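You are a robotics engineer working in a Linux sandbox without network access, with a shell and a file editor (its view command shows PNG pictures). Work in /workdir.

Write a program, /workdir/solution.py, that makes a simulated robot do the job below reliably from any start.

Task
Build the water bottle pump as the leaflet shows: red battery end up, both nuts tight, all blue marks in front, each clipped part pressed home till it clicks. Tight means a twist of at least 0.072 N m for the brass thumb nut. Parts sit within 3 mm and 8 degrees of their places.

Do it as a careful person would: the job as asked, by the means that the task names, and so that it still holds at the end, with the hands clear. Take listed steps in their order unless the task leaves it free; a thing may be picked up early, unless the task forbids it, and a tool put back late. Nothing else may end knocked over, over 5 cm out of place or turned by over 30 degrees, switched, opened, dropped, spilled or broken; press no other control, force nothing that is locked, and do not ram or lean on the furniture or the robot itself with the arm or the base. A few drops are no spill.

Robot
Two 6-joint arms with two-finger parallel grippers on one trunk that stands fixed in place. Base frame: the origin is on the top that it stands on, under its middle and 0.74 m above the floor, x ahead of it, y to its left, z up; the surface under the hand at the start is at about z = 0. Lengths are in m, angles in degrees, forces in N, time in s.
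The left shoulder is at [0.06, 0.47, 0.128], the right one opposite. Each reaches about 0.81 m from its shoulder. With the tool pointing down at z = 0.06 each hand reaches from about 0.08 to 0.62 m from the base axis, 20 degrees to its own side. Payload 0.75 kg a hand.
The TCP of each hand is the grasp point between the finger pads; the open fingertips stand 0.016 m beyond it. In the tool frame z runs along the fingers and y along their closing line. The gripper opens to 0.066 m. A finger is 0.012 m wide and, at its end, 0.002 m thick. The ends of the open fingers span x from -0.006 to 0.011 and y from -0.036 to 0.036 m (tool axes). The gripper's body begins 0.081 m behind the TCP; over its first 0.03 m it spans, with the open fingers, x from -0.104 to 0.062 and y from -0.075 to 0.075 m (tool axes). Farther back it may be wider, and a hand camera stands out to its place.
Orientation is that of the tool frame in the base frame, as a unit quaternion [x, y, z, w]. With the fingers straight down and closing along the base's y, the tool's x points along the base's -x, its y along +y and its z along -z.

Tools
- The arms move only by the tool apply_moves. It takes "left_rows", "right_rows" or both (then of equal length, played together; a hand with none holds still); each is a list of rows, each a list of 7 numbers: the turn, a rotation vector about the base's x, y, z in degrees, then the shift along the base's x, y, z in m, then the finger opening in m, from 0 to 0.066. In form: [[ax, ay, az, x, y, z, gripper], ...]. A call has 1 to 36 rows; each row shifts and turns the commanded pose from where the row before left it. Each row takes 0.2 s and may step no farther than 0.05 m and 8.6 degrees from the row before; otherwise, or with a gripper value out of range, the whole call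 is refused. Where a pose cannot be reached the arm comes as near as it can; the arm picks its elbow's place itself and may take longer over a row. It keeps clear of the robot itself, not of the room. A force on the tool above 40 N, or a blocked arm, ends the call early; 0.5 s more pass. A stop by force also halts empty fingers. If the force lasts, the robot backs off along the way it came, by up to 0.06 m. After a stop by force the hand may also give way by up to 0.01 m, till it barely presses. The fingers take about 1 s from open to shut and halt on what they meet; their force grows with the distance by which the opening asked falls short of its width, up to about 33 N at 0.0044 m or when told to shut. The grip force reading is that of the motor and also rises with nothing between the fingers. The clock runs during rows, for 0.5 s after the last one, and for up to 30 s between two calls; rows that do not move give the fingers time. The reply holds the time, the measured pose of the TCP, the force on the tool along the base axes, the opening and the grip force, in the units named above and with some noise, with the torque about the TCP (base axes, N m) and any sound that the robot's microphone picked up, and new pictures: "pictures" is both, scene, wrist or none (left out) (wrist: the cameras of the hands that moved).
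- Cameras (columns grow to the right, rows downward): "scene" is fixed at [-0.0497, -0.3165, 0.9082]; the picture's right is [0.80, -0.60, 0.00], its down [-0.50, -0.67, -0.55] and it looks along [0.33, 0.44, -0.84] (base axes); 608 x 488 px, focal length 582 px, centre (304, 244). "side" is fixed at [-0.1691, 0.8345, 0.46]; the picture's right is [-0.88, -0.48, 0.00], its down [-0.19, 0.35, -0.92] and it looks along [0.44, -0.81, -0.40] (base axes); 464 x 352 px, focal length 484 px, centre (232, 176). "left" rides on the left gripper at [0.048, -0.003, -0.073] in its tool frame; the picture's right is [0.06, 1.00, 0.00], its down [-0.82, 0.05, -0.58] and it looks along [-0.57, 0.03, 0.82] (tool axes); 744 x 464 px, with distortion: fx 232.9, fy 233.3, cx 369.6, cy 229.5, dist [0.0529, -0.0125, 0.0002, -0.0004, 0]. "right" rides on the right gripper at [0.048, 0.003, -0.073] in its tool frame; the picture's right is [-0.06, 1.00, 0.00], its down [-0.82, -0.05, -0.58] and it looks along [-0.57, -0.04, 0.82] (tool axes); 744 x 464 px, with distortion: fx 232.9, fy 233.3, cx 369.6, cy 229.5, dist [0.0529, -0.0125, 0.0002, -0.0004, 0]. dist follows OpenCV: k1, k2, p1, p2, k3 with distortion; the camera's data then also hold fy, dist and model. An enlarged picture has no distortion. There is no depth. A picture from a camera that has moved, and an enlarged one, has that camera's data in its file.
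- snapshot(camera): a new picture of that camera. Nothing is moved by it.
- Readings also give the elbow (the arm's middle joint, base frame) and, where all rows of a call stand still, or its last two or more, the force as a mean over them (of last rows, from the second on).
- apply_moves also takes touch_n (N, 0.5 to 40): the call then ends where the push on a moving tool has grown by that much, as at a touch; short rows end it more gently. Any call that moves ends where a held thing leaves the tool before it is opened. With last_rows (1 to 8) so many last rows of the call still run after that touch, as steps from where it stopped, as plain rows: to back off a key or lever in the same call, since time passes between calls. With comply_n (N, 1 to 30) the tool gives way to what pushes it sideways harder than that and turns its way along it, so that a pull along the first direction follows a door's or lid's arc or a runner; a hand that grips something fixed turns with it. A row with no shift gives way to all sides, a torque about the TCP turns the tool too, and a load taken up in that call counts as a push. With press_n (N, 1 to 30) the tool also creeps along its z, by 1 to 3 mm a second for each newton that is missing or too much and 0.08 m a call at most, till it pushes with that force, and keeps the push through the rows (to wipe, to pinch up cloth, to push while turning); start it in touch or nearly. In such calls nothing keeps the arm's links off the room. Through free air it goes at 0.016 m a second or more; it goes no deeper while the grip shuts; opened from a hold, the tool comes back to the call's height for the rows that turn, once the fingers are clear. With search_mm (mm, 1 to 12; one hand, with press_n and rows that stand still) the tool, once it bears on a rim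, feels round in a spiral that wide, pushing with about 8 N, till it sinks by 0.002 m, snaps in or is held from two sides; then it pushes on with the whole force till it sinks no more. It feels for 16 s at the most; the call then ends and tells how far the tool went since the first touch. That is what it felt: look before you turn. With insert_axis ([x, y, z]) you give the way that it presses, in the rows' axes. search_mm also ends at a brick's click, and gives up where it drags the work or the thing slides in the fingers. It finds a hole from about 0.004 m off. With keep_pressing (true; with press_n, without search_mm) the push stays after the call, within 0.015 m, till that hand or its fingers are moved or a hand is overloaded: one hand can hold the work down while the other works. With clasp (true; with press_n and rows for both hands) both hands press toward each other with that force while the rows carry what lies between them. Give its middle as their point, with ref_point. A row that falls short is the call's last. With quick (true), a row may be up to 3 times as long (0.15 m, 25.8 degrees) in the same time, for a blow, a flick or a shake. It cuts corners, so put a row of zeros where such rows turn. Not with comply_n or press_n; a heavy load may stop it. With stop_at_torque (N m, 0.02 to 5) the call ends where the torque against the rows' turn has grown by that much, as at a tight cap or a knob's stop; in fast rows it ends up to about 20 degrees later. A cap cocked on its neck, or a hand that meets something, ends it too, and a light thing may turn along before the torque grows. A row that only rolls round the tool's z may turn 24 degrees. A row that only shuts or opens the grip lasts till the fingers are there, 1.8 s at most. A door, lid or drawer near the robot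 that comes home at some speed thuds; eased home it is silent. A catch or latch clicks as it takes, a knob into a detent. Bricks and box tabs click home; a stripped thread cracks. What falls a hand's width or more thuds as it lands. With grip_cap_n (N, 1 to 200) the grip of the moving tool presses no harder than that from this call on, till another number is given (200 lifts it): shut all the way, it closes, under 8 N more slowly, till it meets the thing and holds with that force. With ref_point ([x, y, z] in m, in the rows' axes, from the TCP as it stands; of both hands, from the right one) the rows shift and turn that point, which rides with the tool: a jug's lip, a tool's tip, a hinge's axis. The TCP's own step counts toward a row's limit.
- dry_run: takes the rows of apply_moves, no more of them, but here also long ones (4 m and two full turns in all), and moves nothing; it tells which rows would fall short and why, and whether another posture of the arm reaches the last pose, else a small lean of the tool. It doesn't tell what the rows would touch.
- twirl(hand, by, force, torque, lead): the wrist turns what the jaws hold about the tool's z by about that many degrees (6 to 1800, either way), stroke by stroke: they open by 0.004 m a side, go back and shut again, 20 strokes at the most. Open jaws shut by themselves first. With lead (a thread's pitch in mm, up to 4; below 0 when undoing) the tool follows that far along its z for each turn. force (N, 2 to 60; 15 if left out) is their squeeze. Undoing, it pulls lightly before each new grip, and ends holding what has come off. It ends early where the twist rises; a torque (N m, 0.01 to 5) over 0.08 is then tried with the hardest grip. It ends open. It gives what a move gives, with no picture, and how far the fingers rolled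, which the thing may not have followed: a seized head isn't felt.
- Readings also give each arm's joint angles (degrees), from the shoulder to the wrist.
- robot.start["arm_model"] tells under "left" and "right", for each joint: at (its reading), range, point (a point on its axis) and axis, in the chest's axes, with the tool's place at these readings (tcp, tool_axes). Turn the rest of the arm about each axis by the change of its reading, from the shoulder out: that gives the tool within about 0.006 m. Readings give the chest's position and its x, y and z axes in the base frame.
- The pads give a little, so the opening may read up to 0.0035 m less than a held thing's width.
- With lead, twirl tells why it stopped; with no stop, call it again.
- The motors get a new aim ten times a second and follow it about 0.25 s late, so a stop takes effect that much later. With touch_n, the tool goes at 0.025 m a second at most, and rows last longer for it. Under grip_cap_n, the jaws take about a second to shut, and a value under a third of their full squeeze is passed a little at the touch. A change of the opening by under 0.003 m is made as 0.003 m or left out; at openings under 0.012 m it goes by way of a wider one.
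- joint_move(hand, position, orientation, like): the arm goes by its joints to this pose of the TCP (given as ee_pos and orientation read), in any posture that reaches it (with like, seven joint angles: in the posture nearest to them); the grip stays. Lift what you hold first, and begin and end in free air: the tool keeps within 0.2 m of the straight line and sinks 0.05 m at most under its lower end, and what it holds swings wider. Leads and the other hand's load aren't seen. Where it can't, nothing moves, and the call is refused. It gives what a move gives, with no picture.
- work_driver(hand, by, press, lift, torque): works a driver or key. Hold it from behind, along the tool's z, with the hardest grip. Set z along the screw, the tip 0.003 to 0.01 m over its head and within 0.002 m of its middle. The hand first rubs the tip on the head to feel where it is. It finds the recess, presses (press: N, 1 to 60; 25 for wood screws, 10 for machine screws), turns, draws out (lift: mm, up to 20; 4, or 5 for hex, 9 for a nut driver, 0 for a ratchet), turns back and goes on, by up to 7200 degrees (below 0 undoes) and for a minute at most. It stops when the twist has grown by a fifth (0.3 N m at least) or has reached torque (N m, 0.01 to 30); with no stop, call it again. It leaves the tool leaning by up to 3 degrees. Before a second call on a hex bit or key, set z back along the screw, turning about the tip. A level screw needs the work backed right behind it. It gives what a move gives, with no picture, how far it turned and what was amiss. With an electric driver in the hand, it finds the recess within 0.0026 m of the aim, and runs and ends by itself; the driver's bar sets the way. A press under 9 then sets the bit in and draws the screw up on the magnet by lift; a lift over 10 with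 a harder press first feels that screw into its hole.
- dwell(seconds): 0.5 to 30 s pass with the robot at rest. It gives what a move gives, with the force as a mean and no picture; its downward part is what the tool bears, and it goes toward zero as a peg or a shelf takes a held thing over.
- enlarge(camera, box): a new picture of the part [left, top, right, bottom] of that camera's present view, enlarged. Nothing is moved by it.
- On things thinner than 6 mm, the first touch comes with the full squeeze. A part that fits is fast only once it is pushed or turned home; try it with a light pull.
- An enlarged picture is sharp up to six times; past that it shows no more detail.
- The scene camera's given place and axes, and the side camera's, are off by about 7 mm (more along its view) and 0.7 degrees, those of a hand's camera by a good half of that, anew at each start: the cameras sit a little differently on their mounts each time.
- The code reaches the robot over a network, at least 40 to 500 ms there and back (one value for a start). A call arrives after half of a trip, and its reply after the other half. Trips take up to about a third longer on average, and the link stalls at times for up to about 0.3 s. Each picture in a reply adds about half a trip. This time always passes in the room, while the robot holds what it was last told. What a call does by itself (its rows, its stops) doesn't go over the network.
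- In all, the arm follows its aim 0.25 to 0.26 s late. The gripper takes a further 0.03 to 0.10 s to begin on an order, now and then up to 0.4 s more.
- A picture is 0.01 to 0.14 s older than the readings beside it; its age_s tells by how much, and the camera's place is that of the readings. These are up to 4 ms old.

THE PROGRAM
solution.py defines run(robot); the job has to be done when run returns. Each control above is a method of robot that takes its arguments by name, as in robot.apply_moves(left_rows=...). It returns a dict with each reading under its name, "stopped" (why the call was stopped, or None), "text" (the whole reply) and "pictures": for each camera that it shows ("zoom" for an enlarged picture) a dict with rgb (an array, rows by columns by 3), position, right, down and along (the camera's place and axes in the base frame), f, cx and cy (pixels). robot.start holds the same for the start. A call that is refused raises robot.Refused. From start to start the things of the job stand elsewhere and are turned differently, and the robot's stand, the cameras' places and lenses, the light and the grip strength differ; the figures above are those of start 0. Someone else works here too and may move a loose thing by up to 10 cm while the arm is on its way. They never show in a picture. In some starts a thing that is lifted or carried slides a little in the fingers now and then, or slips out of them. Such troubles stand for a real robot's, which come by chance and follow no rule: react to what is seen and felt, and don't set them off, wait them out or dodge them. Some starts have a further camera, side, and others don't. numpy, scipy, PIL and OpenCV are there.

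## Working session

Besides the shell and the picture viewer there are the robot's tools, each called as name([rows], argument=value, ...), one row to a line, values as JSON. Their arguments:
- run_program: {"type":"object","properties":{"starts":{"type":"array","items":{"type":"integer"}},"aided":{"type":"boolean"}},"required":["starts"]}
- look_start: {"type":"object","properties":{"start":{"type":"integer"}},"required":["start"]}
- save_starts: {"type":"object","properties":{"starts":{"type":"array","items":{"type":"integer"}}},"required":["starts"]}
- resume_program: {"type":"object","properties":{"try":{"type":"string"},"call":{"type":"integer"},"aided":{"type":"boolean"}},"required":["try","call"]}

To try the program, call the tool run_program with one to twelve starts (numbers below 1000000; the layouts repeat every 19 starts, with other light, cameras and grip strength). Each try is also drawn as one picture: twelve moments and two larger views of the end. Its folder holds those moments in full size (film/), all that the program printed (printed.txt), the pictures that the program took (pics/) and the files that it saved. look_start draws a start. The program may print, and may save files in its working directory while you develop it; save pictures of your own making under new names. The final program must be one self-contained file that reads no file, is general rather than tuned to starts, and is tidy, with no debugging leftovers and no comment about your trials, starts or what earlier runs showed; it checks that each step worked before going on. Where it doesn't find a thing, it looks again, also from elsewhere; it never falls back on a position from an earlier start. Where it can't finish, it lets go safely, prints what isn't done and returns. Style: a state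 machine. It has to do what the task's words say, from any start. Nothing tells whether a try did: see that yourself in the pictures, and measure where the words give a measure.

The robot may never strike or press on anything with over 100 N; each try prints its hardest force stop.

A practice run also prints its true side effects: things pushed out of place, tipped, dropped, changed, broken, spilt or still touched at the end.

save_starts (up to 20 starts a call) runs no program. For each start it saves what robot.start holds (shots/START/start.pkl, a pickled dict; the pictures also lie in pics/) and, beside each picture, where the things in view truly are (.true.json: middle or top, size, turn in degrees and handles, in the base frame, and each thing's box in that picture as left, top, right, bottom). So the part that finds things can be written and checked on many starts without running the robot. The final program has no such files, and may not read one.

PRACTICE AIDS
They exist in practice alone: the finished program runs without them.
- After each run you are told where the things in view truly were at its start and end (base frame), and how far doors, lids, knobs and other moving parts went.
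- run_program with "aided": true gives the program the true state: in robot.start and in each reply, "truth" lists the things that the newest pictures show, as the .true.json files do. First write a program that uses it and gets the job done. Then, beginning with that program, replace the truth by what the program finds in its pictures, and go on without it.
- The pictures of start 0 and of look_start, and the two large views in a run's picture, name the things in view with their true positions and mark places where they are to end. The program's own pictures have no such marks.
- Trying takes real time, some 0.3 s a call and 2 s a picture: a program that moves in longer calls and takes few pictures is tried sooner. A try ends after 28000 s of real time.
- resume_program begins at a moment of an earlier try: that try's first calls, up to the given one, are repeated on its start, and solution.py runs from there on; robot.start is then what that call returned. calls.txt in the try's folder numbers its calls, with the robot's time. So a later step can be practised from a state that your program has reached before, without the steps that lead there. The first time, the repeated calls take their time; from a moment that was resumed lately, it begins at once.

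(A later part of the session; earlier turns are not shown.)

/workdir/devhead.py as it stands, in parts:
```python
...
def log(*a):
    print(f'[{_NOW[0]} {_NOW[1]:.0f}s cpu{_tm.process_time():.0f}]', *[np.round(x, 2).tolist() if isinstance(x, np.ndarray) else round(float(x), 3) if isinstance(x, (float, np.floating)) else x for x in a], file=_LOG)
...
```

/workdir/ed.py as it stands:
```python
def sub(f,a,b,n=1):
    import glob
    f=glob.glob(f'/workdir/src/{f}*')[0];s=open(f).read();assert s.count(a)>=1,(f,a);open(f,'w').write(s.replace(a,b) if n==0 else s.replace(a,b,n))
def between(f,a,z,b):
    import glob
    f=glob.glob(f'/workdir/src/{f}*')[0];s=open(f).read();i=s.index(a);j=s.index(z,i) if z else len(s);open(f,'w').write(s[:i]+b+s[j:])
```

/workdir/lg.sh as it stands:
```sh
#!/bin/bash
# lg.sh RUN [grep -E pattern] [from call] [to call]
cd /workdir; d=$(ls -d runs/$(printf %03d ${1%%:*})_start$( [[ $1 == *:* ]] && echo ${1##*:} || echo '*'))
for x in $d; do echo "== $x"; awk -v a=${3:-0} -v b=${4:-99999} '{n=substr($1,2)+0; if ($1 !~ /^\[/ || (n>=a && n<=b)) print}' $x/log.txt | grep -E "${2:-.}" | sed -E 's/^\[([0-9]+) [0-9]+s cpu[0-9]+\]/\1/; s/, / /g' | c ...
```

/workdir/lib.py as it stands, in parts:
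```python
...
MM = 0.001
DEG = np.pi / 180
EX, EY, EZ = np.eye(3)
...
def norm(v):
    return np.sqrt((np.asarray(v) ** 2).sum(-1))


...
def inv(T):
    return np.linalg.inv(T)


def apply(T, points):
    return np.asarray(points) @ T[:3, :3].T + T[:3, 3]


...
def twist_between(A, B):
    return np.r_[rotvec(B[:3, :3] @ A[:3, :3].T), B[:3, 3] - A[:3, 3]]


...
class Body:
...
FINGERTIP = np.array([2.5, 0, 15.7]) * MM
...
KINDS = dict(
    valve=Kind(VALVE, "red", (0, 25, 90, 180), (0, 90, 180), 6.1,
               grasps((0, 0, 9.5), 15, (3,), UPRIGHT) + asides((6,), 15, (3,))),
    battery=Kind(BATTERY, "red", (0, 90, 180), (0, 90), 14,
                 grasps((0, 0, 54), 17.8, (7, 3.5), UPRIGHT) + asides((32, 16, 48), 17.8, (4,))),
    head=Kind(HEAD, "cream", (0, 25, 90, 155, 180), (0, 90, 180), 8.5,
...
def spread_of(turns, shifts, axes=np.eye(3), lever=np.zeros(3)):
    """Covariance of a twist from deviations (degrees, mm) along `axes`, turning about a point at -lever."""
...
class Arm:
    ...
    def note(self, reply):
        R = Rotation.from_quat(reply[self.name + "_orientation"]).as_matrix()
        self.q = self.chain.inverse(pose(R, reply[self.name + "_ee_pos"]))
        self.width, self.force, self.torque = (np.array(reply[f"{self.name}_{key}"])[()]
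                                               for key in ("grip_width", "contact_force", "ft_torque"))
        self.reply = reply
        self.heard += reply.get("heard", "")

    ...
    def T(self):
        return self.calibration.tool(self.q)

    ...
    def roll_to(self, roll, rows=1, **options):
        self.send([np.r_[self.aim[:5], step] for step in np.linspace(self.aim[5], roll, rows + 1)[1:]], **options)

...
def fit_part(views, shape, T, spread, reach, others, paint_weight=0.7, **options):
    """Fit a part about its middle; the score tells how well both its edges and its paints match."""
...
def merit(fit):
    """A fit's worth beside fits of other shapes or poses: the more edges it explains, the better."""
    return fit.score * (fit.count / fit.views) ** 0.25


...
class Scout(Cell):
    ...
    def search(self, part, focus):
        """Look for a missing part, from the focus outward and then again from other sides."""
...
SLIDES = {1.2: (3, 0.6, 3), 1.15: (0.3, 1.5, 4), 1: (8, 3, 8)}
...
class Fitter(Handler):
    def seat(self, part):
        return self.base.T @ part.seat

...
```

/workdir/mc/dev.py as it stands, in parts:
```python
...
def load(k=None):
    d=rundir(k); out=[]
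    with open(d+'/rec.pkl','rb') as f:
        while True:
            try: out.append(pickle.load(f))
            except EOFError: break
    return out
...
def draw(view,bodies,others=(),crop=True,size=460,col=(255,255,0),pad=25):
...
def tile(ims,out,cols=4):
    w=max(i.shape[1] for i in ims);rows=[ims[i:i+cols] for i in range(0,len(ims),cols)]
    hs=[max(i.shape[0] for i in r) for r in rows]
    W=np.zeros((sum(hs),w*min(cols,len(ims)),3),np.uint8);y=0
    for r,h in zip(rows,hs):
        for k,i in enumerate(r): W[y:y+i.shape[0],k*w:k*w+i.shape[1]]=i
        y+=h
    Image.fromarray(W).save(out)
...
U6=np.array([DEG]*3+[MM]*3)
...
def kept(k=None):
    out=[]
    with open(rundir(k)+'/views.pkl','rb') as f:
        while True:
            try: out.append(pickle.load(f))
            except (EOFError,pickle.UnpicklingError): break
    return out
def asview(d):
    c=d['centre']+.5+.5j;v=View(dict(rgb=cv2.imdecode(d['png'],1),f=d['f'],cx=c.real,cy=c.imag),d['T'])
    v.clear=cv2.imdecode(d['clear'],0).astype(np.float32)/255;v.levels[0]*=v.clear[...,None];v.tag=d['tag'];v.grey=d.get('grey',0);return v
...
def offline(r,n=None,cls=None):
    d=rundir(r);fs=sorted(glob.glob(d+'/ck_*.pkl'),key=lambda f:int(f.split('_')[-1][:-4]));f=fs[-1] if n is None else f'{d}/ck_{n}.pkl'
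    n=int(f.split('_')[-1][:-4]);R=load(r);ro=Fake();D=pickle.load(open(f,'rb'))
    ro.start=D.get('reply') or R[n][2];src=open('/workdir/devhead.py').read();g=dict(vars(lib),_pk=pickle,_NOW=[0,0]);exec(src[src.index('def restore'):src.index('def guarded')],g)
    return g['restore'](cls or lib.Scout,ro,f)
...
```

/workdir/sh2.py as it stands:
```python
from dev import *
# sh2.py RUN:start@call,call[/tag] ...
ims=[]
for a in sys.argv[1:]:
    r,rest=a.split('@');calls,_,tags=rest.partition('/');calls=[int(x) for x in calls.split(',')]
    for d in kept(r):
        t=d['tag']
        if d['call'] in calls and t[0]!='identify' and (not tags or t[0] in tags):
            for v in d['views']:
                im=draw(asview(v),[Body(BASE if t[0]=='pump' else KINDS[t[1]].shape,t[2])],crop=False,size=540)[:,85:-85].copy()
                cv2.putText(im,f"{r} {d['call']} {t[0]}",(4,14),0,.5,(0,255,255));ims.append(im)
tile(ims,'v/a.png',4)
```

View /workdir/v/a.png

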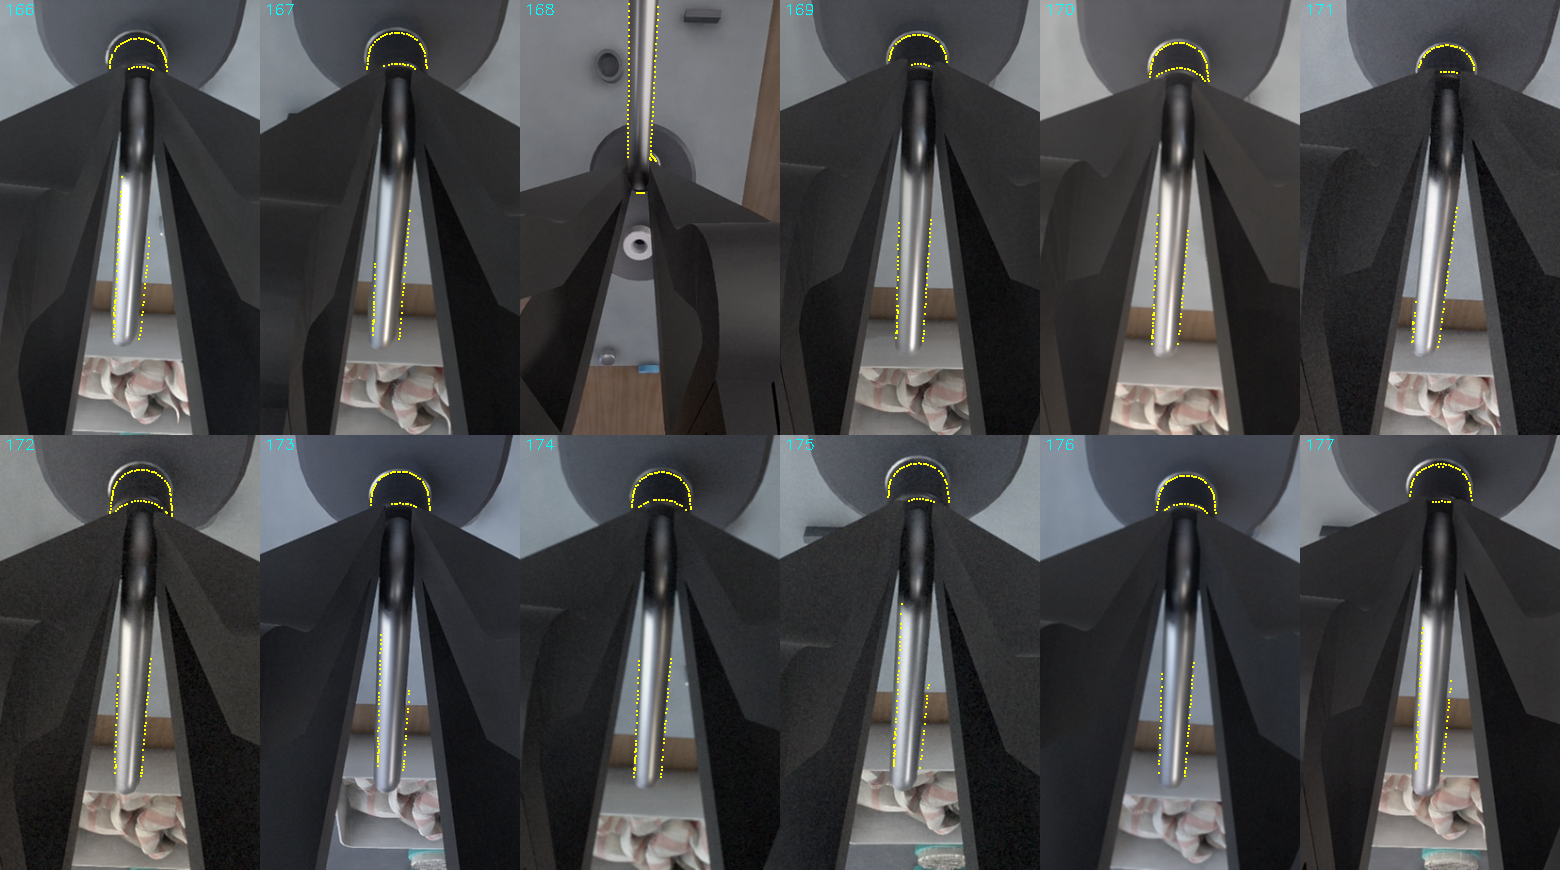

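```bash
cd /workdir && export OMP_NUM_THREADS=1 OPENBLAS_NUM_THREADS=1 && W=220 ./lg.sh 55:177 . 800 890 | grep -v "approach" | head -70; W=220 ./lg.sh 55:172 . 672 730 | grep -v "approach" | head -50;  W=220 ./lg.sh 55:173 . 215 345 | grep -v -e "approach" -e dwell -e "identify " | head -90; python3 sh2.py 55:172@689,704/last 55:173@225,235/inspect
```

```text
== runs/055_start177
803 pump 0.789 225 [0.0 -0.03 0.59 -0.7 0.64 -0.01] [0.0 0.0 -1.3 0.51 -0.88 -0.07]
803 RESULT lid 0.552 [0.03 0.04 -0.77 0.12 0.16 -0.27]
803 STATE going_on lid 
803 STATE locating spout 
807 fits [0.43 0.45 0.48]
807 inspect spout 0.483 [-1.26 -2.03 -4.42] [384.76 -203.19 11.76] [1.0 0.02 -0.04]
807 STATE taking spout 
807 plan spout inf
807 plan spout inf
807 plan spout inf
807 TROUBLE there is no way to bring the spout to its seat
807 STATE recovering spout 
808    > dwell {'seconds': 0.5} None []
809    > dwell {'seconds': 0.5} None []
809 STATE locating spout 
813 fits [0.53 0.61 0.49]
813 inspect spout 0.614 [2.77 0.1 2.53] [387.53 -203.09 14.29] [1.0 -0.06 -0.04]
813 STATE taking spout 
813 plan spout 2.172 r(36,-23 t12@3 x@104 p90 c0.0 o4.5) r(26,-1 t50@127 x@120 p90 c0.0 o7.0) l(24,2 t40@-60 x@-134 p0 c0.0 o7.0) l(34,6 t0@0 x@-91 p0 c0.0 o3.0)
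817 last look spout 0.538 289 [0.12 -0.1 0.18 -0.01 -0.07 -0.5]
822 gripped 13.7 14.7 33.2
824 hold spout [1.0 0.94 0.85] 0.562 227 [-0.45 1.19 -0.37 -0.48 0.49 0.52] 13.7
824 STATE carrying spout 
824 plan spout 1.574 held r(26,-1 t49@127 x@120 p89 c0 o7.0) l(24,2 t40@-60 x@-134 p0 c0.0 o7.0) l(34,6 t0@0 x@-91 p0 c0.0 o3.0)
830 gauge spout [1.0 0.98 0.85] 0.56 358 [-1.12 -1.58 -0.73 -0.82 -0.3 -1.54] 13.7
833 last look spout 0.621 190 [-0.02 0.31 0.01 0.37 1.0 0.0]
838 gripped 5.7 6.9 32.8
841 hold spout [1.0 0.95 0.89] 0.627 104 [-0.41 0.1 -0.18 -0.16 0.45 0.02] 5.7
841 STATE carrying spout 
841 plan spout 0.061 held l(34,6 t1@37 x@-91 p1 c0 o3.0)
849 gauge spout [1.0 0.98 0.56] 0.464 389 [1.6 6.62 0.44 1.37 0.02 -1.26] 5.7
849 pump 0.675 423 [-0.08 0.02 -0.22 -0.46 0.32 -0.28] [0.0 0.0 -0.71 -0.19 -0.24 -0.01]
853   sink 4.0 [0.31 -0.02 4.78] [5.1 -9.4 2.2] 
854   sink 4.775 [-0.07 0.03 3.15] [5.4 -6.5 4.2] 
855   sink 4.0 [0.06 -0.38 2.34] [4.6 -7.3 5.7] 
856   sink 6.5 [0.25 -0.34 1.94] [4.1 -5.8 7.6] 
856 sunk spout 0 1.939
856 STATE releasing spout 
857 swivel 1.588 [0.98 0.82 0.86 0.85 1.1 0.64 0.64 0.56 0.68]
858   press 8 [-0.26 0.43 -0.25] [0.2 -0.2 8.6] 
859   press 14 [-0.28 0.32 -0.46] [-0.1 0.5 14.9] 
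860   press 20 [-0.56 0.04 -0.98] [-2.9 5.4 17.4] 
861   press 25 [-0.46 -0.07 -1.08] [0.4 4.8 21.8] 
862   press 30 [-0.36 -0.51 -1.19] [2.8 -3.2 30.9] 
863   press 34 [-0.26 -0.51 -1.19] [4.1 -2.2 34.0] 
865 STATE checking spout 
870 pump 0.666 448 [-0.03 0.05 -0.59 0.31 -0.74 0.1] [0.0 0.0 -0.92 -0.66 0.08 -0.28]
870 RESULT spout 0.571 [-4.34 -0.96 5.41 0.72 -0.76 1.2]
870 STATE squaring spout 
878 STATE releasing spout 
879   press 8 [-0.17 0.28 -0.5] [-1.8 3.5 5.8] 
880   press 14 [-0.37 0.59 -0.8] [0.7 0.1 14.8] 
881   press 20 [-0.78 0.92 -1.0] [-0.3 2.2 18.1] 
882    > apply_moves {} None ["left joints allow a turn about the tool's z of: [130.0 -210.0]" 'heard: snap']
882   press 25 [0.04 0.69 -2.0] [-0.7 1.7 21.1] snap
884 STATE checking spout 
889 pump 0.715 436 [0.05 -0.02 0.83 0.12 0.29 -0.21] [0.0 0.0 -1.52 -0.34 -0.66 0.1]
889 RESULT spout 0.633 [-0.36 0.1 5.23 0.21 -0.0 -0.15]
889 STATE going_on spout 
889 STATE locating ring 
== runs/055_start172
677 gripped 56.4 57.0 32.8
679 hold shell [1.0 0.96 0.84] 0.668 171 [0.66 -0.25 0.16 0.19 0.18 -0.11] 56.4
679 STATE carrying shell 
679 plan shell 3.449 held l(29,7 t61@-115 x@-137 p150 c0 o4.5) r(25,-0 t46@50 x@-110 p45 c0.0 o4.5) r(34,9 t45@91 x@91 p45 c0.0 o3.0)
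685 gauge shell [1.0 0.87 0.5] 0.18 590 [-1.56 0.81 -1.02 -1.02 0.37 3.14] 56.2
689 last look shell 0.152 345 [0.21 -0.18 0.47 -1.65 0.7 -0.19]
689 TROUBLE the shell has been moved
689 STATE recovering shell 
690    > dwell {'seconds': 0.5} None []
692    > dwell {'seconds': 1.2} None []
693 hold shell [1.0 0.88 0.37] 0.131 171 [-0.19 -0.76 -0.16 -0.35 -0.25 -0.84] 56.2
693 STATE carrying shell 
693 plan shell 3.476 held l(30,16 t60@-89 x@-92 p150 c0 o4.5) r(30,8 t45@90 x@90 p45 c0.0 o4.5) r(34,9 t45@91 x@-89 p45 c0.0 o3.0)
700 gauge shell [1.0 0.97 1.5] 0.163 635 [-0.72 -0.75 1.09 4.8 -0.22 10.41] 56.2
704 last look shell 0.18 197 [-0.5 0.02 -0.13 -0.4 -2.04 -0.71]
704 TROUBLE the shell has been moved
704 STATE recovering shell 
705    > dwell {'seconds': 0.5} None []
707    > dwell {'seconds': 1.2} None []
708 hold shell [1.0 1.09 2.7] 0.637 286 [1.24 -8.1 -0.09 6.12 -0.05 7.14] 56.2
708 STATE carrying shell 
708 plan shell 3.937 held l(33,18 t69@-123 x@-96 p159 c0 o4.5) r(28,9 t46@70 x@-130 p45 c0.0 o4.5) r(34,9 t45@91 x@91 p45 c0.0 o3.0)
715 gauge shell [1.0 0.96 0.83] 0.653 673 [-0.12 -0.12 -0.07 0.1 0.69 -0.46] 56.2
719 last look shell 0.666 335 [-0.06 -0.11 0.13 0.19 0.09 -0.24]
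724 gripped 56.4 57.0 32.7
728 hold shell [1.0 0.96 0.83] 0.649 281 [-0.11 -0.09 -0.34 -0.04 0.69 -0.16] 56.4
728 STATE carrying shell 
728 plan shell 1.352 held r(34,8 t45@91 x@90 p45 c0 o3.0)
== runs/055_start173
215   press 8 [0.47 0.23 2.12] [0.6 -0.2 10.3] 
216   press 14 [0.52 0.5 2.06] [-1.0 0.9 13.5] 
217   press 20 [0.65 0.94 2.27] [0.5 -1.9 19.4] 
218    > apply_moves {} None ["left joints allow a turn about the tool's z of: [310.0 -30.0]" 'heard: snap']
218   press 25 [0.22 0.87 1.15] [-0.2 -0.4 20.8] snap
219 STATE going_on head 
219 STATE locating motor 
223 fits [0.4 0.41 0.15 0.41]
223 inspect motor 0.393 [1.09 -0.05 -4.47] [218.27 420.58 11.26] [-1.0 0.0 0.0]
227 identified motor
227 TROUBLE the motor was not where it was expected
227 STATE recovering motor 
229 STATE locating motor 
233 fits [0.07 0.29 0.23]
233 inspect motor 0.288 [2.97 -15.62 -15.78] [300.03 173.32 5.9] [-0.02 0.0 1.0]
239 identified motor
239 TROUBLE the motor was not where it was expected
239 STATE recovering motor 
241 STATE locating motor 
245 fits [0.1 0.22 0.22]
245 inspect motor 0.224 [8.57 1.41 -12.56] [244.05 306.25 20.21] [0.08 0.1 0.99]
247 identified motor
247 TROUBLE the motor was not where it was expected
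247 STATE recovering motor 
249 STATE locating motor 
253 fits [0.44 0.43 0.43 0.43]
253 inspect motor 0.416 [1.1 0.35 -1.39] [218.3 420.96 11.03] [-1.0 -0.0 0.0]
253 STATE taking motor 
253 plan motor 4.807 l(22,41 t30@39 x@129 p90 c0.55 o2.5) l(20,11 t0@-170 x@-20 p90 c0.55 o7.0) l(20,11 t45@-20 x@160 p45 c0.0 o7.0) l(33,9 t45@-89 x@-89 p45 c0.0 o3.0)
256 last look motor 0.57 184 [-0.01 -0.01 0.31 0.1 -1.25 0.69]
260 TROUBLE the left arm has fallen short
260 STATE recovering motor 
263 STATE locating motor 
264    > joint_move {'hand': 'left'} None []
268 fits [0.37 0.37 0.38]
268 inspect motor 0.379 [0.11 0.95 -0.58] [218.59 420.73 11.15] [-1.0 -0.07 0.02]
268 STATE taking motor 
268 plan motor 6.562 l(22,41 t26@38 x@130 p90 c0.55 o2.5) l(20,11 t0@-170 x@-20 p90 c0.55 o7.0) l(20,11 t45@-20 x@160 p45 c0.0 o7.0) l(33,9 t45@-89 x@-89 p45 c0.0 o3.0)
271 last look motor 0.535 183 [-0.06 -0.05 -0.12 -0.14 -0.76 0.78]
279 gripped 22.9 24.0 33.3
281 hold motor [1.0 0.8 0.81] 0.543 150 [-0.04 1.67 0.09 -0.49 0.13 -1.02] 22.9
281 STATE carrying motor 
281 plan motor 2.751 held l(20,11 t2@159 x@-20 p92 c0 o7.0) l(20,11 t45@-20 x@160 p45 c0.0 o7.0) l(33,9 t45@-89 x@-89 p45 c0.0 o3.0)
284 hold motor [1.0 1.09 0.81] 0.508 149 [0.03 0.01 0.0 -0.04 -0.04 0.07] 22.9
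288   sink 4.0 [-0.21 -0.79 -0.29] [0.4 -1.0 4.6] snap
289   sink 4.0 [-0.44 -0.86 -0.82] [-0.3 1.3 9.9] snap
290   sink 6.5 [-0.34 -1.22 -0.7] [-0.1 0.4 15.6] snap
292 STATE locating motor 
296 fits [0.66 0.69 0.68]
296 inspect motor 0.667 [1.05 -0.37 0.81] [212.96 103.03 21.01] [-1.0 0.0 -0.0]
296 STATE taking motor 
296 plan motor 1.838 l(20,11 t45@-21 x@159 p45 c0.0 o7.0) l(33,9 t45@-89 x@-89 p45 c0.0 o3.0)
300 last look motor 0.036 159 [-0.02 -0.04 -0.02 -0.35 0.17 -1.19]
300 TROUBLE the motor has been moved
300 STATE recovering motor 
303 STATE locating motor 
307 fits [0.05 0.09 0.13]
307 inspect motor 0.125 [-10.2 -4.23 -1.87] [202.76 98.8 19.14] [-1.0 -0.0 0.05]
309 identified motor
309 TROUBLE the motor was not where it was expected
309 STATE recovering motor 
311 STATE locating motor 
315 fits [0.63 0.65 0.65]
315 inspect motor 0.649 [-0.16 0.03 0.98] [270.97 30.67 20.75] [-1.0 0.03 -0.0]
315 STATE taking motor 
315 plan motor 1.98 l(26,4 t45@-35 x@-32 p45 c0.0 o7.0) l(33,9 t45@-89 x@91 p45 c0.0 o3.0)
321 last look motor 0.484 165 [0.15 0.23 0.05 0.23 -0.97 -0.11]
326 gripped 22.6 24.0 32.8
328 hold motor [1.0 0.87 0.84] 0.607 116 [0.39 0.91 -0.09 -0.26 -0.05 -0.37] 22.6
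328 STATE carrying motor 
328 plan motor 1.466 held l(33,9 t46@-89 x@90 p46 c0 o3.0)
338 gauge motor [1.0 0.77 0.8] 0.607 248 [-0.18 0.29 0.11 0.59 -0.41 -0.7] 22.6
338 pump 0.709 964 [-0.07 -0.01 -0.49 0.3 -0.02 0.7] [0.0 0.0 0.29 0.09 -0.49 -1.21]
345   sink 4.0 [0.75 -0.07 6.33] [-2.2 1.8 -0.9] 
```

```bash
cd /workdir && export OMP_NUM_THREADS=1 OPENBLAS_NUM_THREADS=1 && W=220 ./lg.sh 55:177 . 870 879; python3 - <<'EOF'
from dev import *
R=load('55:177');c=offline('55:177',878,lib.Job);a=c.arms[0];seat=c.seat(c.part)
for n in range(855,885):
    if 'left_ee_pos' in R[n][2]:
        a.note(R[n][2]);T=inv(seat)@a.T
        print(n,R[n][0],np.arctan2(T[1,1],T[0,1])/DEG,apply(T,FINGERTIP)/MM,a.width,a.q[5]/DEG)
EOF
python3 sh2.py 55:177@870,889/result 55:172@685,693,708/gauge,hold; grep -h -E "\] (hold|gauge) " runs/04[4578]_*/log.txt runs/05[1-9]_*/log.txt | python3 -c "
import sys,re,numpy as np,collections
D=collections.defaultdict(list)
for l in sys.stdin:
    m=re.search(r'(hold|gauge) (\w+) (?:\[[^\]]*\] )?(\d\S+) (\d+)',l)
    if m: D[m[2],m[1]].append(float(m[3]))
for k in sorted(D): print(k,len(D[k]),np.sort(D[k])[:8],np.median(D[k]))
"
```

```text
== runs/055_start177
870 pump 0.666 448 [-0.03 0.05 -0.59 0.31 -0.74 0.1] [0.0 0.0 -0.92 -0.66 0.08 -0.28]
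870 RESULT spout 0.571 [-4.34 -0.96 5.41 0.72 -0.76 1.2]
870 STATE squaring spout 
873   approach 20.0 [1.44 0.59 2.62] [0.15 -0.08 0.21] [3.9 -5.7 2.9]
874   approach 14.0 [0.81 -0.73 0.12] [0.31 0.08 0.17] [5.4 -6.5 2.6]
875   approach 7.0 [0.39 -0.25 -2.38] [0.48 0.24 0.11] [5.8 -7.6 2.0]
876   approach 0.0 [0.36 0.08 -0.66] [0.48 0.07 0.08] [6.0 -6.9 2.0]
878 STATE releasing spout 
879   press 8 [-0.17 0.28 -0.5] [-1.8 3.5 5.8] 
855 apply_moves -178.23179959207616 [ 0.31 -2.17 26.84] 0.0057 -145.76972678303318
856 apply_moves -178.26419152489345 [ 0.4  -2.03 26.45] 0.0057 -145.78456575070663
858 apply_moves -178.37064677065638 [ 0.44 -1.36 26.05] 0.0057 -145.68301819527403
859 apply_moves -178.28643220370063 [ 0.42 -1.47 25.84] 0.0057 -145.75322206314715
860 apply_moves -178.26713969790316 [ 0.16 -1.76 25.33] 0.0057 -145.76048710536594
861 apply_moves -178.18644017477064 [ 0.26 -1.86 25.23] 0.0057 -145.8373878843657
862 apply_moves -178.19001261962325 [ 0.37 -2.3  25.12] 0.0057 -145.84145852571118
863 apply_moves -178.1895972353328 [ 0.47 -2.3  25.12] 0.0057 -145.8317875800472
864 apply_moves -177.98949930709378 [ 0.16 -3.04 30.22] 0.0256 -146.0327725200052
865 apply_moves -177.83746469233915 [-0.82 -6.68 49.21] 0.0256 -146.1932548842593
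866 apply_moves 91.93801018882368 [-61.04 403.88  87.04] 0.0256 -1.004428538589358
867 apply_moves 91.937468596796 [-61.04 403.88  86.94] 0.0256 -1.0038236302430152
869 apply_moves 91.937468596796 [-61.04 403.88  86.94] 0.0256 -1.0038236302430152
871 apply_moves 91.93749357820252 [-61.04 404.08  86.94] 0.0256 -0.9551852071865466
872 apply_moves 5.993089466393569 [ 2.12  5.36 58.01] 0.0208 30.89411740801355
873 apply_moves 5.6214949840131085 [ 1.18  3.13 48.62] 0.0208 31.00536283411914
874 apply_moves 5.578205267447895 [ 0.59  1.78 40.12] 0.0208 30.908849152767907
875 apply_moves 5.5230196332452 [ 0.16  2.25 30.62] 0.0208 30.965556644361396
876 apply_moves 5.484919890162691 [ 0.12  2.58 25.34] 0.0208 30.974811724423894
877 apply_moves 5.322451569748301 [-0.86  2.22 27.79] 0.0057 31.106917548763874
878 apply_moves 0.04471653077764998 [-0.3   2.42 27.09] 0.0057 36.4158341269775
879 apply_moves 0.03623510747630957 [-0.48  2.7  26.58] 0.0057 36.42082845494185
880 apply_moves 0.03256977906200699 [-0.68  3.   26.28] 0.0057 36.425930459127464
881 apply_moves 0.03246953181435642 [-1.11  3.31 26.09] 0.0057 36.41380469244439
882 apply_moves 0.026123041244498338 [-0.29  3.11 25.08] 0.0057 36.47690587991728
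883 apply_moves 0.18849466981682056 [-0.3   3.31 25.28] 0.0256 36.32781788437154
884 apply_moves 0.05178652733548728 [-0.9   4.29 44.68] 0.0256 36.468940171605475
('battery', 'gauge') 96 [0.534 0.538 0.539 0.542 0.542 0.545 0.546 0.559] 0.6815
('battery', 'hold') 100 [0.58  0.632 0.64  0.702 0.712 0.73  0.732 0.736] 0.791
('circuit', 'gauge') 92 [0.382 0.392 0.394 0.409 0.432 0.432 0.435 0.439] 0.527
('circuit', 'hold') 91 [0.515 0.531 0.544 0.546 0.551 0.555 0.555 0.562] 0.601
('head', 'gauge') 95 [0.317 0.341 0.383 0.384 0.391 0.401 0.415 0.418] 0.526
('head', 'hold') 167 [0.144 0.245 0.246 0.289 0.297 0.331 0.363 0.395] 0.656
('key', 'gauge') 92 [0.336 0.395 0.4   0.427 0.43  0.436 0.451 0.453] 0.533
('key', 'hold') 106 [0.333 0.334 0.35  0.356 0.383 0.384 0.384 0.455] 0.5885
('lid', 'gauge') 91 [0.373 0.374 0.404 0.418 0.426 0.426 0.443 0.444] 0.527
('lid', 'hold') 114 [0.455 0.462 0.463 0.499 0.509 0.517 0.523 0.531] 0.6025
('motor', 'gauge') 90 [0.428 0.441 0.444 0.447 0.451 0.452 0.459 0.461] 0.5465
('motor', 'hold') 212 [0.226 0.235 0.257 0.275 0.304 0.346 0.392 0.418] 0.621
('nut', 'gauge') 191 [0.399 0.406 0.412 0.418 0.418 0.42  0.431 0.439] 0.57
('nut', 'hold') 315 [0.489 0.49  0.514 0.52  0.534 0.536 0.542 0.546] 0.659
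('ring', 'gauge') 98 [0.527 0.539 0.551 0.552 0.58  0.58  0.581 0.582] 0.6785000000000001
('ring', 'hold') 133 [0.554 0.564 0.573 0.575 0.586 0.588 0.588 0.593] 0.708
('shell', 'gauge') 152 [0.163 0.18  0.447 0.515 0.548 0.551 0.552 0.553] 0.692
('shell', 'hold') 348 [0.131 0.354 0.374 0.488 0.502 0.503 0.505 0.512] 0.7044999999999999
('spacer', 'gauge') 182 [0.392 0.45  0.459 0.459 0.468 0.472 0.473 0.477] 0.623
('spacer', 'hold') 195 [0.144 0.273 0.365 0.411 0.412 0.416 0.418 0.42 ] 0.545
('spout', 'gauge') 180 [0.358 0.391 0.395 0.4   0.406 0.415 0.424 0.427] 0.5595000000000001
('spout', 'hold') 188 [0.3   0.368 0.391 0.415 0.443 0.449 0.45  0.451] 0.5525
('valve', 'gauge') 96 [0.456 0.504 0.523 0.533 0.533 0.538 0.545 0.546] 0.648
('valve', 'hold') 103 [0.405 0.552 0.592 0.653 0.654 0.665 0.667 0.668] 0.755
```

View /workdir/v/a.png

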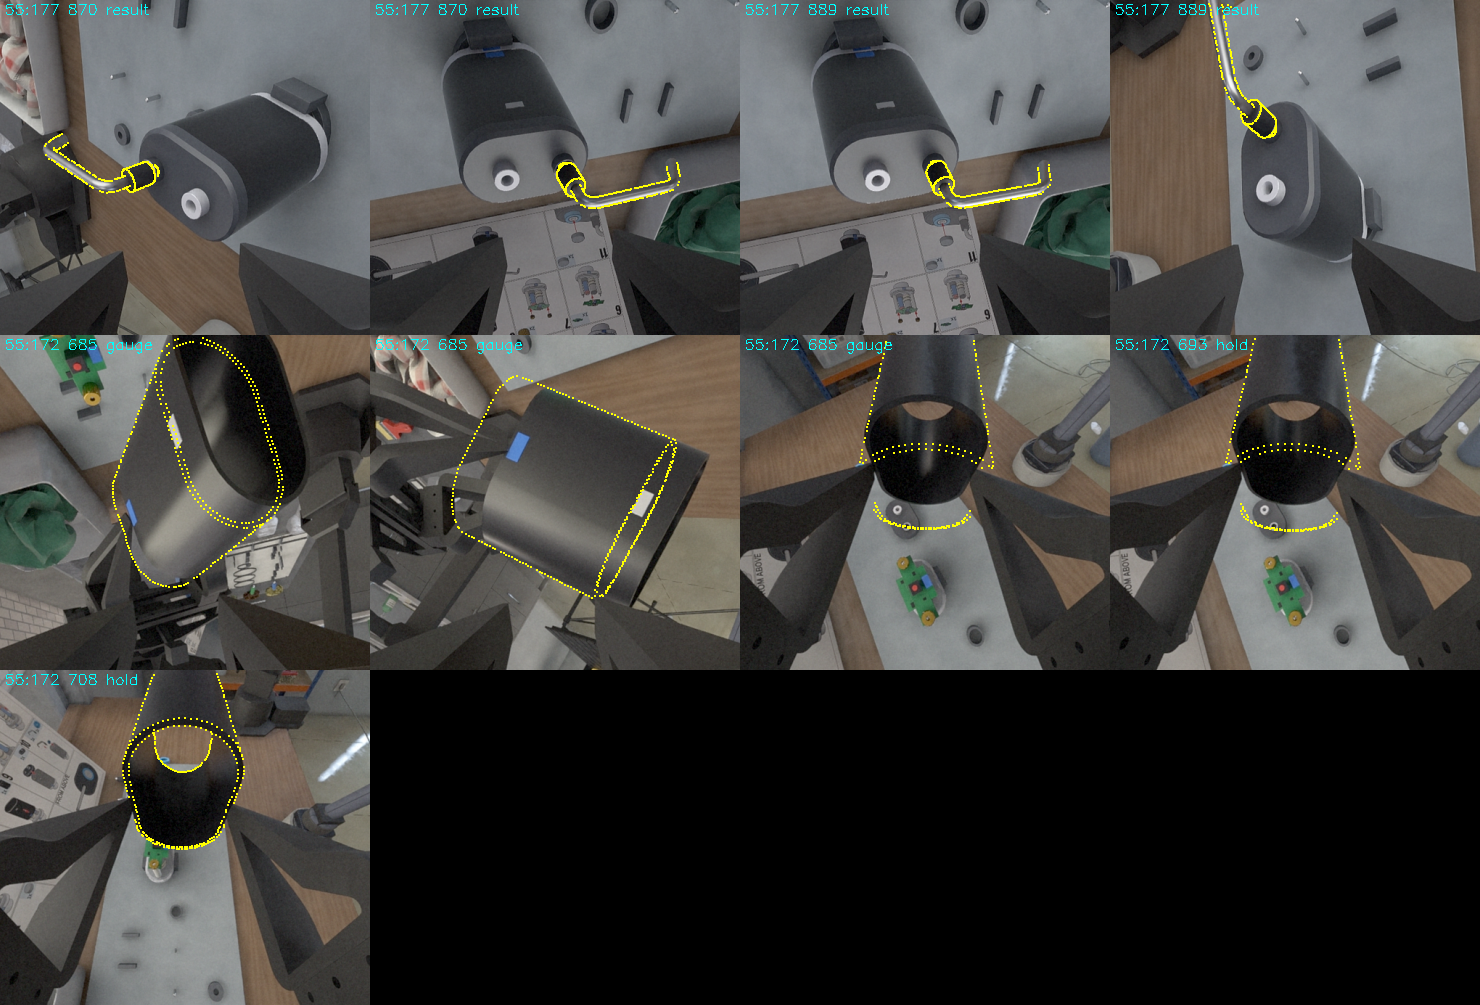

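```bash
cd /workdir && export OMP_NUM_THREADS=1 OPENBLAS_NUM_THREADS=1 && cat > t49.py <<'EOF'
from dev import *
import re,time
ims=[]
for d in sorted(glob.glob('runs/04[4578]_*')+glob.glob('runs/05[1-9]_*')):
    if not os.path.exists(d+'/log.txt'): continue
    L=open(d+'/log.txt').read()
    M=[m for m in re.finditer(r'\[(\d+) [^\]]*\] (hold|gauge) (\w+) (?:\[[^\]]*\] )?(\d\S+) (\d+)',L) if float(m[4])<=0.41]
    if not M: continue
    K={k['call']:k for k in kept(d) if k['tag'][0] in('hold','gauge')}
    C=pickle.load(open(sorted(glob.glob(d+'/ck_*.pkl'))[-1],'rb'));mount=C['arms'][0][1]['mount']
    for m in M:
        k=K[int(m[1])];v=asview(k['views'][-1]);sh=KINDS[m[3]].shape;T=k['tag'][2]
        tools=[v.T@inv(a[1]['mount']) for a in C['arms']];mid=apply(T,sh.middle)
        tool=min(tools,key=lambda t:abs(apply(inv(t),mid)[1])+.05*np.sort(np.abs((inv(t)@T)[1,:3]))[1]*(not KINDS[m[3]].round))
        lever=mid-apply(tool,FINGERTIP-4*MM*EZ);t=time.time()
        fits=[fit_part([v],sh,T,spread_of([1,a,.5],[b,.3,b],tool[:3,:3],lever),r*MM,[],guesses=4*r) for a,b,r in [*SLIDES.values(),(3,8,18),(8,8,18)]]
        me=np.array([merit(f) for f in fits]);best=(me[:3]*list(SLIDES)).max()
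        if me[3:].max()>.9*best:
            print(d[6:],m[1],m[2],m[3],m[4],me/best,twist_between(T,fits[3+me[3:].argmax()].T)/U6,round(time.time()-t,1))
            for f in (fits[me[:3].argmax()],fits[3+me[3:].argmax()]):
                im=draw(v,[Body(sh,f.T)],crop=False,size=400)[:,60:-60].copy();cv2.putText(im,f"{d[6:]} {m[1]}",(4,14),0,.5,(0,255,255));ims.append(im)
tile(ims,'v/a.png',6)
EOF
time python3 t49.py
```

```text
48_start121 867 hold key 0.356 [0.83 0.83 0.93 0.78 0.91] [-0.2   0.39  0.   -0.14 -0.13 -0.28] 0.4
53_start145 828 gauge spout 0.4 [0.77 0.82 1.   1.01 1.  ] [-3.72 -1.1   1.58 -0.03  0.32 -3.55] 0.3
53_start150 716 hold shell 0.354 [0.82 0.87 0.92 0.85 0.94] [-1.83 -0.69 -0.56 -0.57 -2.17 -0.23] 0.3
53_start151 933 hold shell 0.374 [0.75 0.87 0.93 1.28 1.25] [ 1.08  1.01 -0.56 -6.55  5.9  -1.  ] 0.3
55_start172 685 gauge shell 0.18 [0.83 0.72 0.74 3.57 1.99] [  0.56  -0.53  -0.73  -9.94 -17.37   0.75] 0.4
55_start172 693 hold shell 0.131 [0.83 0.84 0.25 2.71 1.89] [ -0.51   0.36  -0.84 -10.18 -17.92  -1.03] 0.4
55_start172 700 gauge shell 0.163 [0.32 0.37 1.   0.45 1.01] [ 7.85 -0.52  1.41 -0.06 -9.31  1.76] 0.3
real	0m27.541s
user	0m27.773s
sys	0m3.117s
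```

View /workdir/v/a.png

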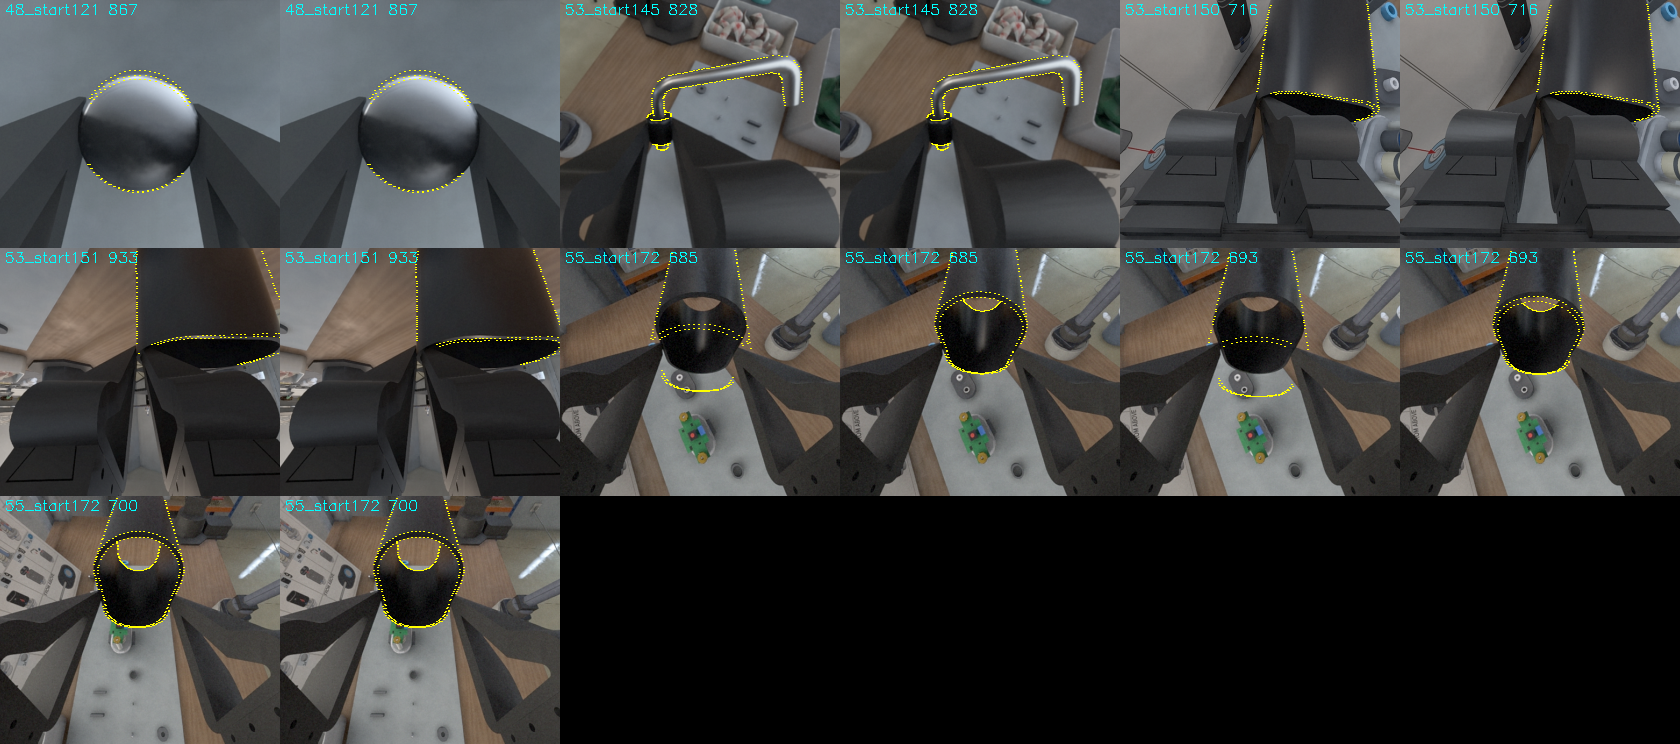

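```bash
cd /workdir && export OMP_NUM_THREADS=1 OPENBLAS_NUM_THREADS=1 && python3 - <<'EOF'
from ed import sub
sub('i_','1: (8, 3, 8)}','1: (8, 3, 8), 0.7: (3, 8, 18)}')
sub('j_','''        arm.roll_to(arm.aim[5] + askew, rows=4)
''','''        # The stem has some play in the fingers, which a roll past the mark takes up.
        mark = arm.aim[5] + askew
        for roll in (mark + np.clip(askew, -6 * DEG, 6 * DEG), mark):
            arm.roll_to(roll, rows=4)
''')
EOF
python3 - <<'EOF'
import glob,re,numpy as np
for f in sorted(glob.glob('runs/04[78]_*/log.txt')+glob.glob('runs/05[1-9]_*/log.txt')):
    L=open(f).read()
    M=list(re.finditer(r'\[(\d+) [^\]]*\] inspect (\w+) (\S+) .*(\[[^\]]*\]) (\[[^\]]*\]) \[[^\]]*\]\n',L))
    for i,m in enumerate(M):
        if .28<=float(m[3])<.43:
            nxt=[n for n in M[i+1:] if n[2]==m[2] and float(n[3])>.4]
            g=re.search(r'(gripped .*|TROUBLE .*)',L[m.end():])
            print(f[6:17],m[1],m[2],m[3],m[4],m[5],'next',nxt and round(np.linalg.norm(np.subtract(eval(nxt[0][5]),eval(m[5]))),1),g and g[1][:30])
EOF
grep -n "def posture_costs" -A14 src/*.py | cut -d- -f3-; grep -h -B1 -A3 "fallen short" runs/04[4578]_*/log.txt runs/05[1-9]_*/log.txt | grep -c "fallen"; grep -l "fallen short" runs/04[4578]_*/log.txt runs/05[1-9]_*/log.txt
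```

```text
51_start142 278 motor 0.291 [0.29, 0.17, 0.18] [-4.75, 3.1, 4.52] next [] TROUBLE the motor was not wher
51_start142 678 motor 0.308 [0.31, 0.22, 0.2] [-1.44, -1.57, 4.57] next [] gripped 22.4 24.0 30.9
53_start139 455 motor 0.364 [5.57, -4.32, -19.26] [329.4, 147.42, 3.65] next [] TROUBLE the motor was not wher
53_start144 1195 key 0.41 [-0.18, -0.02, 0.04] [476.49, 0.79, 6.28] next 2.1 TROUBLE there is no way to bri
53_start151 856 shell 0.366 [24.51, 8.39, -3.97] [471.68, 11.79, 32.86] next 4.5 TROUBLE the shell was not wher
53_start152 204 motor 0.327 [0.8, -0.52, -3.45] [409.97, 341.72, 19.19] next 66.3 TROUBLE the motor was not wher
54_start154 252 motor 0.407 [0.24, -0.44, -0.68] [224.7, 424.07, 11.26] next 317.7 TROUBLE the left arm has falle
54_start154 268 motor 0.387 [0.38, 0.26, -0.63] [224.73, 424.33, 10.9] next 318.0 TROUBLE the motor was not wher
54_start154 286 motor 0.336 [-11.02, -14.68, -2.11] [296.59, 172.14, 20.65] next 89.9 TROUBLE the motor was not wher
54_start154 314 motor 0.392 [0.74, -0.68, -1.6] [224.7, 423.94, 11.09] next 317.6 gripped 22.9 24.0 30.9
54_start163 169 head 0.341 [-3.6, -1.03, 5.02] [465.38, 257.75, 12.7] next 0.3 TROUBLE the head was not where
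54_start165 278 spacer 0.293 [24.77, -21.44, -6.04] [426.93, -182.87, 15.76] next 441.6 TROUBLE the spacer was not whe
55_start173 223 motor 0.393 [1.09, -0.05, -4.47] [218.27, 420.58, 11.26] next 0.4 TROUBLE the motor was not wher
55_start173 233 motor 0.288 [2.97, -15.62, -15.78] [300.03, 173.32, 5.9] next 260.8 TROUBLE the motor was not wher
55_start173 253 motor 0.416 [1.1, 0.35, -1.39] [218.3, 420.96, 11.03] next 318.1 TROUBLE the left arm has falle
55_start173 268 motor 0.379 [0.11, 0.95, -0.58] [218.59, 420.73, 11.15] next 317.9 gripped 22.9 24.0 33.3
src/h_plan.py:19:def posture_costs(arm, tools):
    """What speaks against tool poses: their tilt, little room for the joints, and snags that the arm had there."""
    lowest = (tools[..., 2, :3] @ np.vstack(PALM).T).min(-1) + tools[..., 2, 3]
    room = np.zeros_like(lowest)
    possible = (lowest > 4 * MM) & (tilts(tools) < 1.6)
    if possible.any():
        room[possible] = arm.joints(tools[possible])[1]
    costs = 0.3 * tilts(tools) ** 2 + np.exp(-np.abs(room) / (9 * DEG)) + arm.snag_costs(tools)
    return np.where(room > 3 * DEG, costs, np.inf)


def hands_gap(given, taken):
    """The room between a hand that holds a part and the hand that comes to take it."""
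    giver = Body(hand_hulls(round(given.width / MM + 8)), given.T)
    takers = [Body(hand_hulls(round(taken.width / MM + 14)), taken.T @ shift(z=-back)) for back in (0, 0.015, 0.03)]
26
runs/044_start86/log.txt
runs/044_start97/log.txt
runs/045_start78/log.txt
runs/047_start116/log.txt
runs/048_start120/log.txt
runs/051_start135/log.txt
runs/051_start139/log.txt
runs/053_start143/log.txt
runs/054_start154/log.txt
runs/055_start173/log.txt
```

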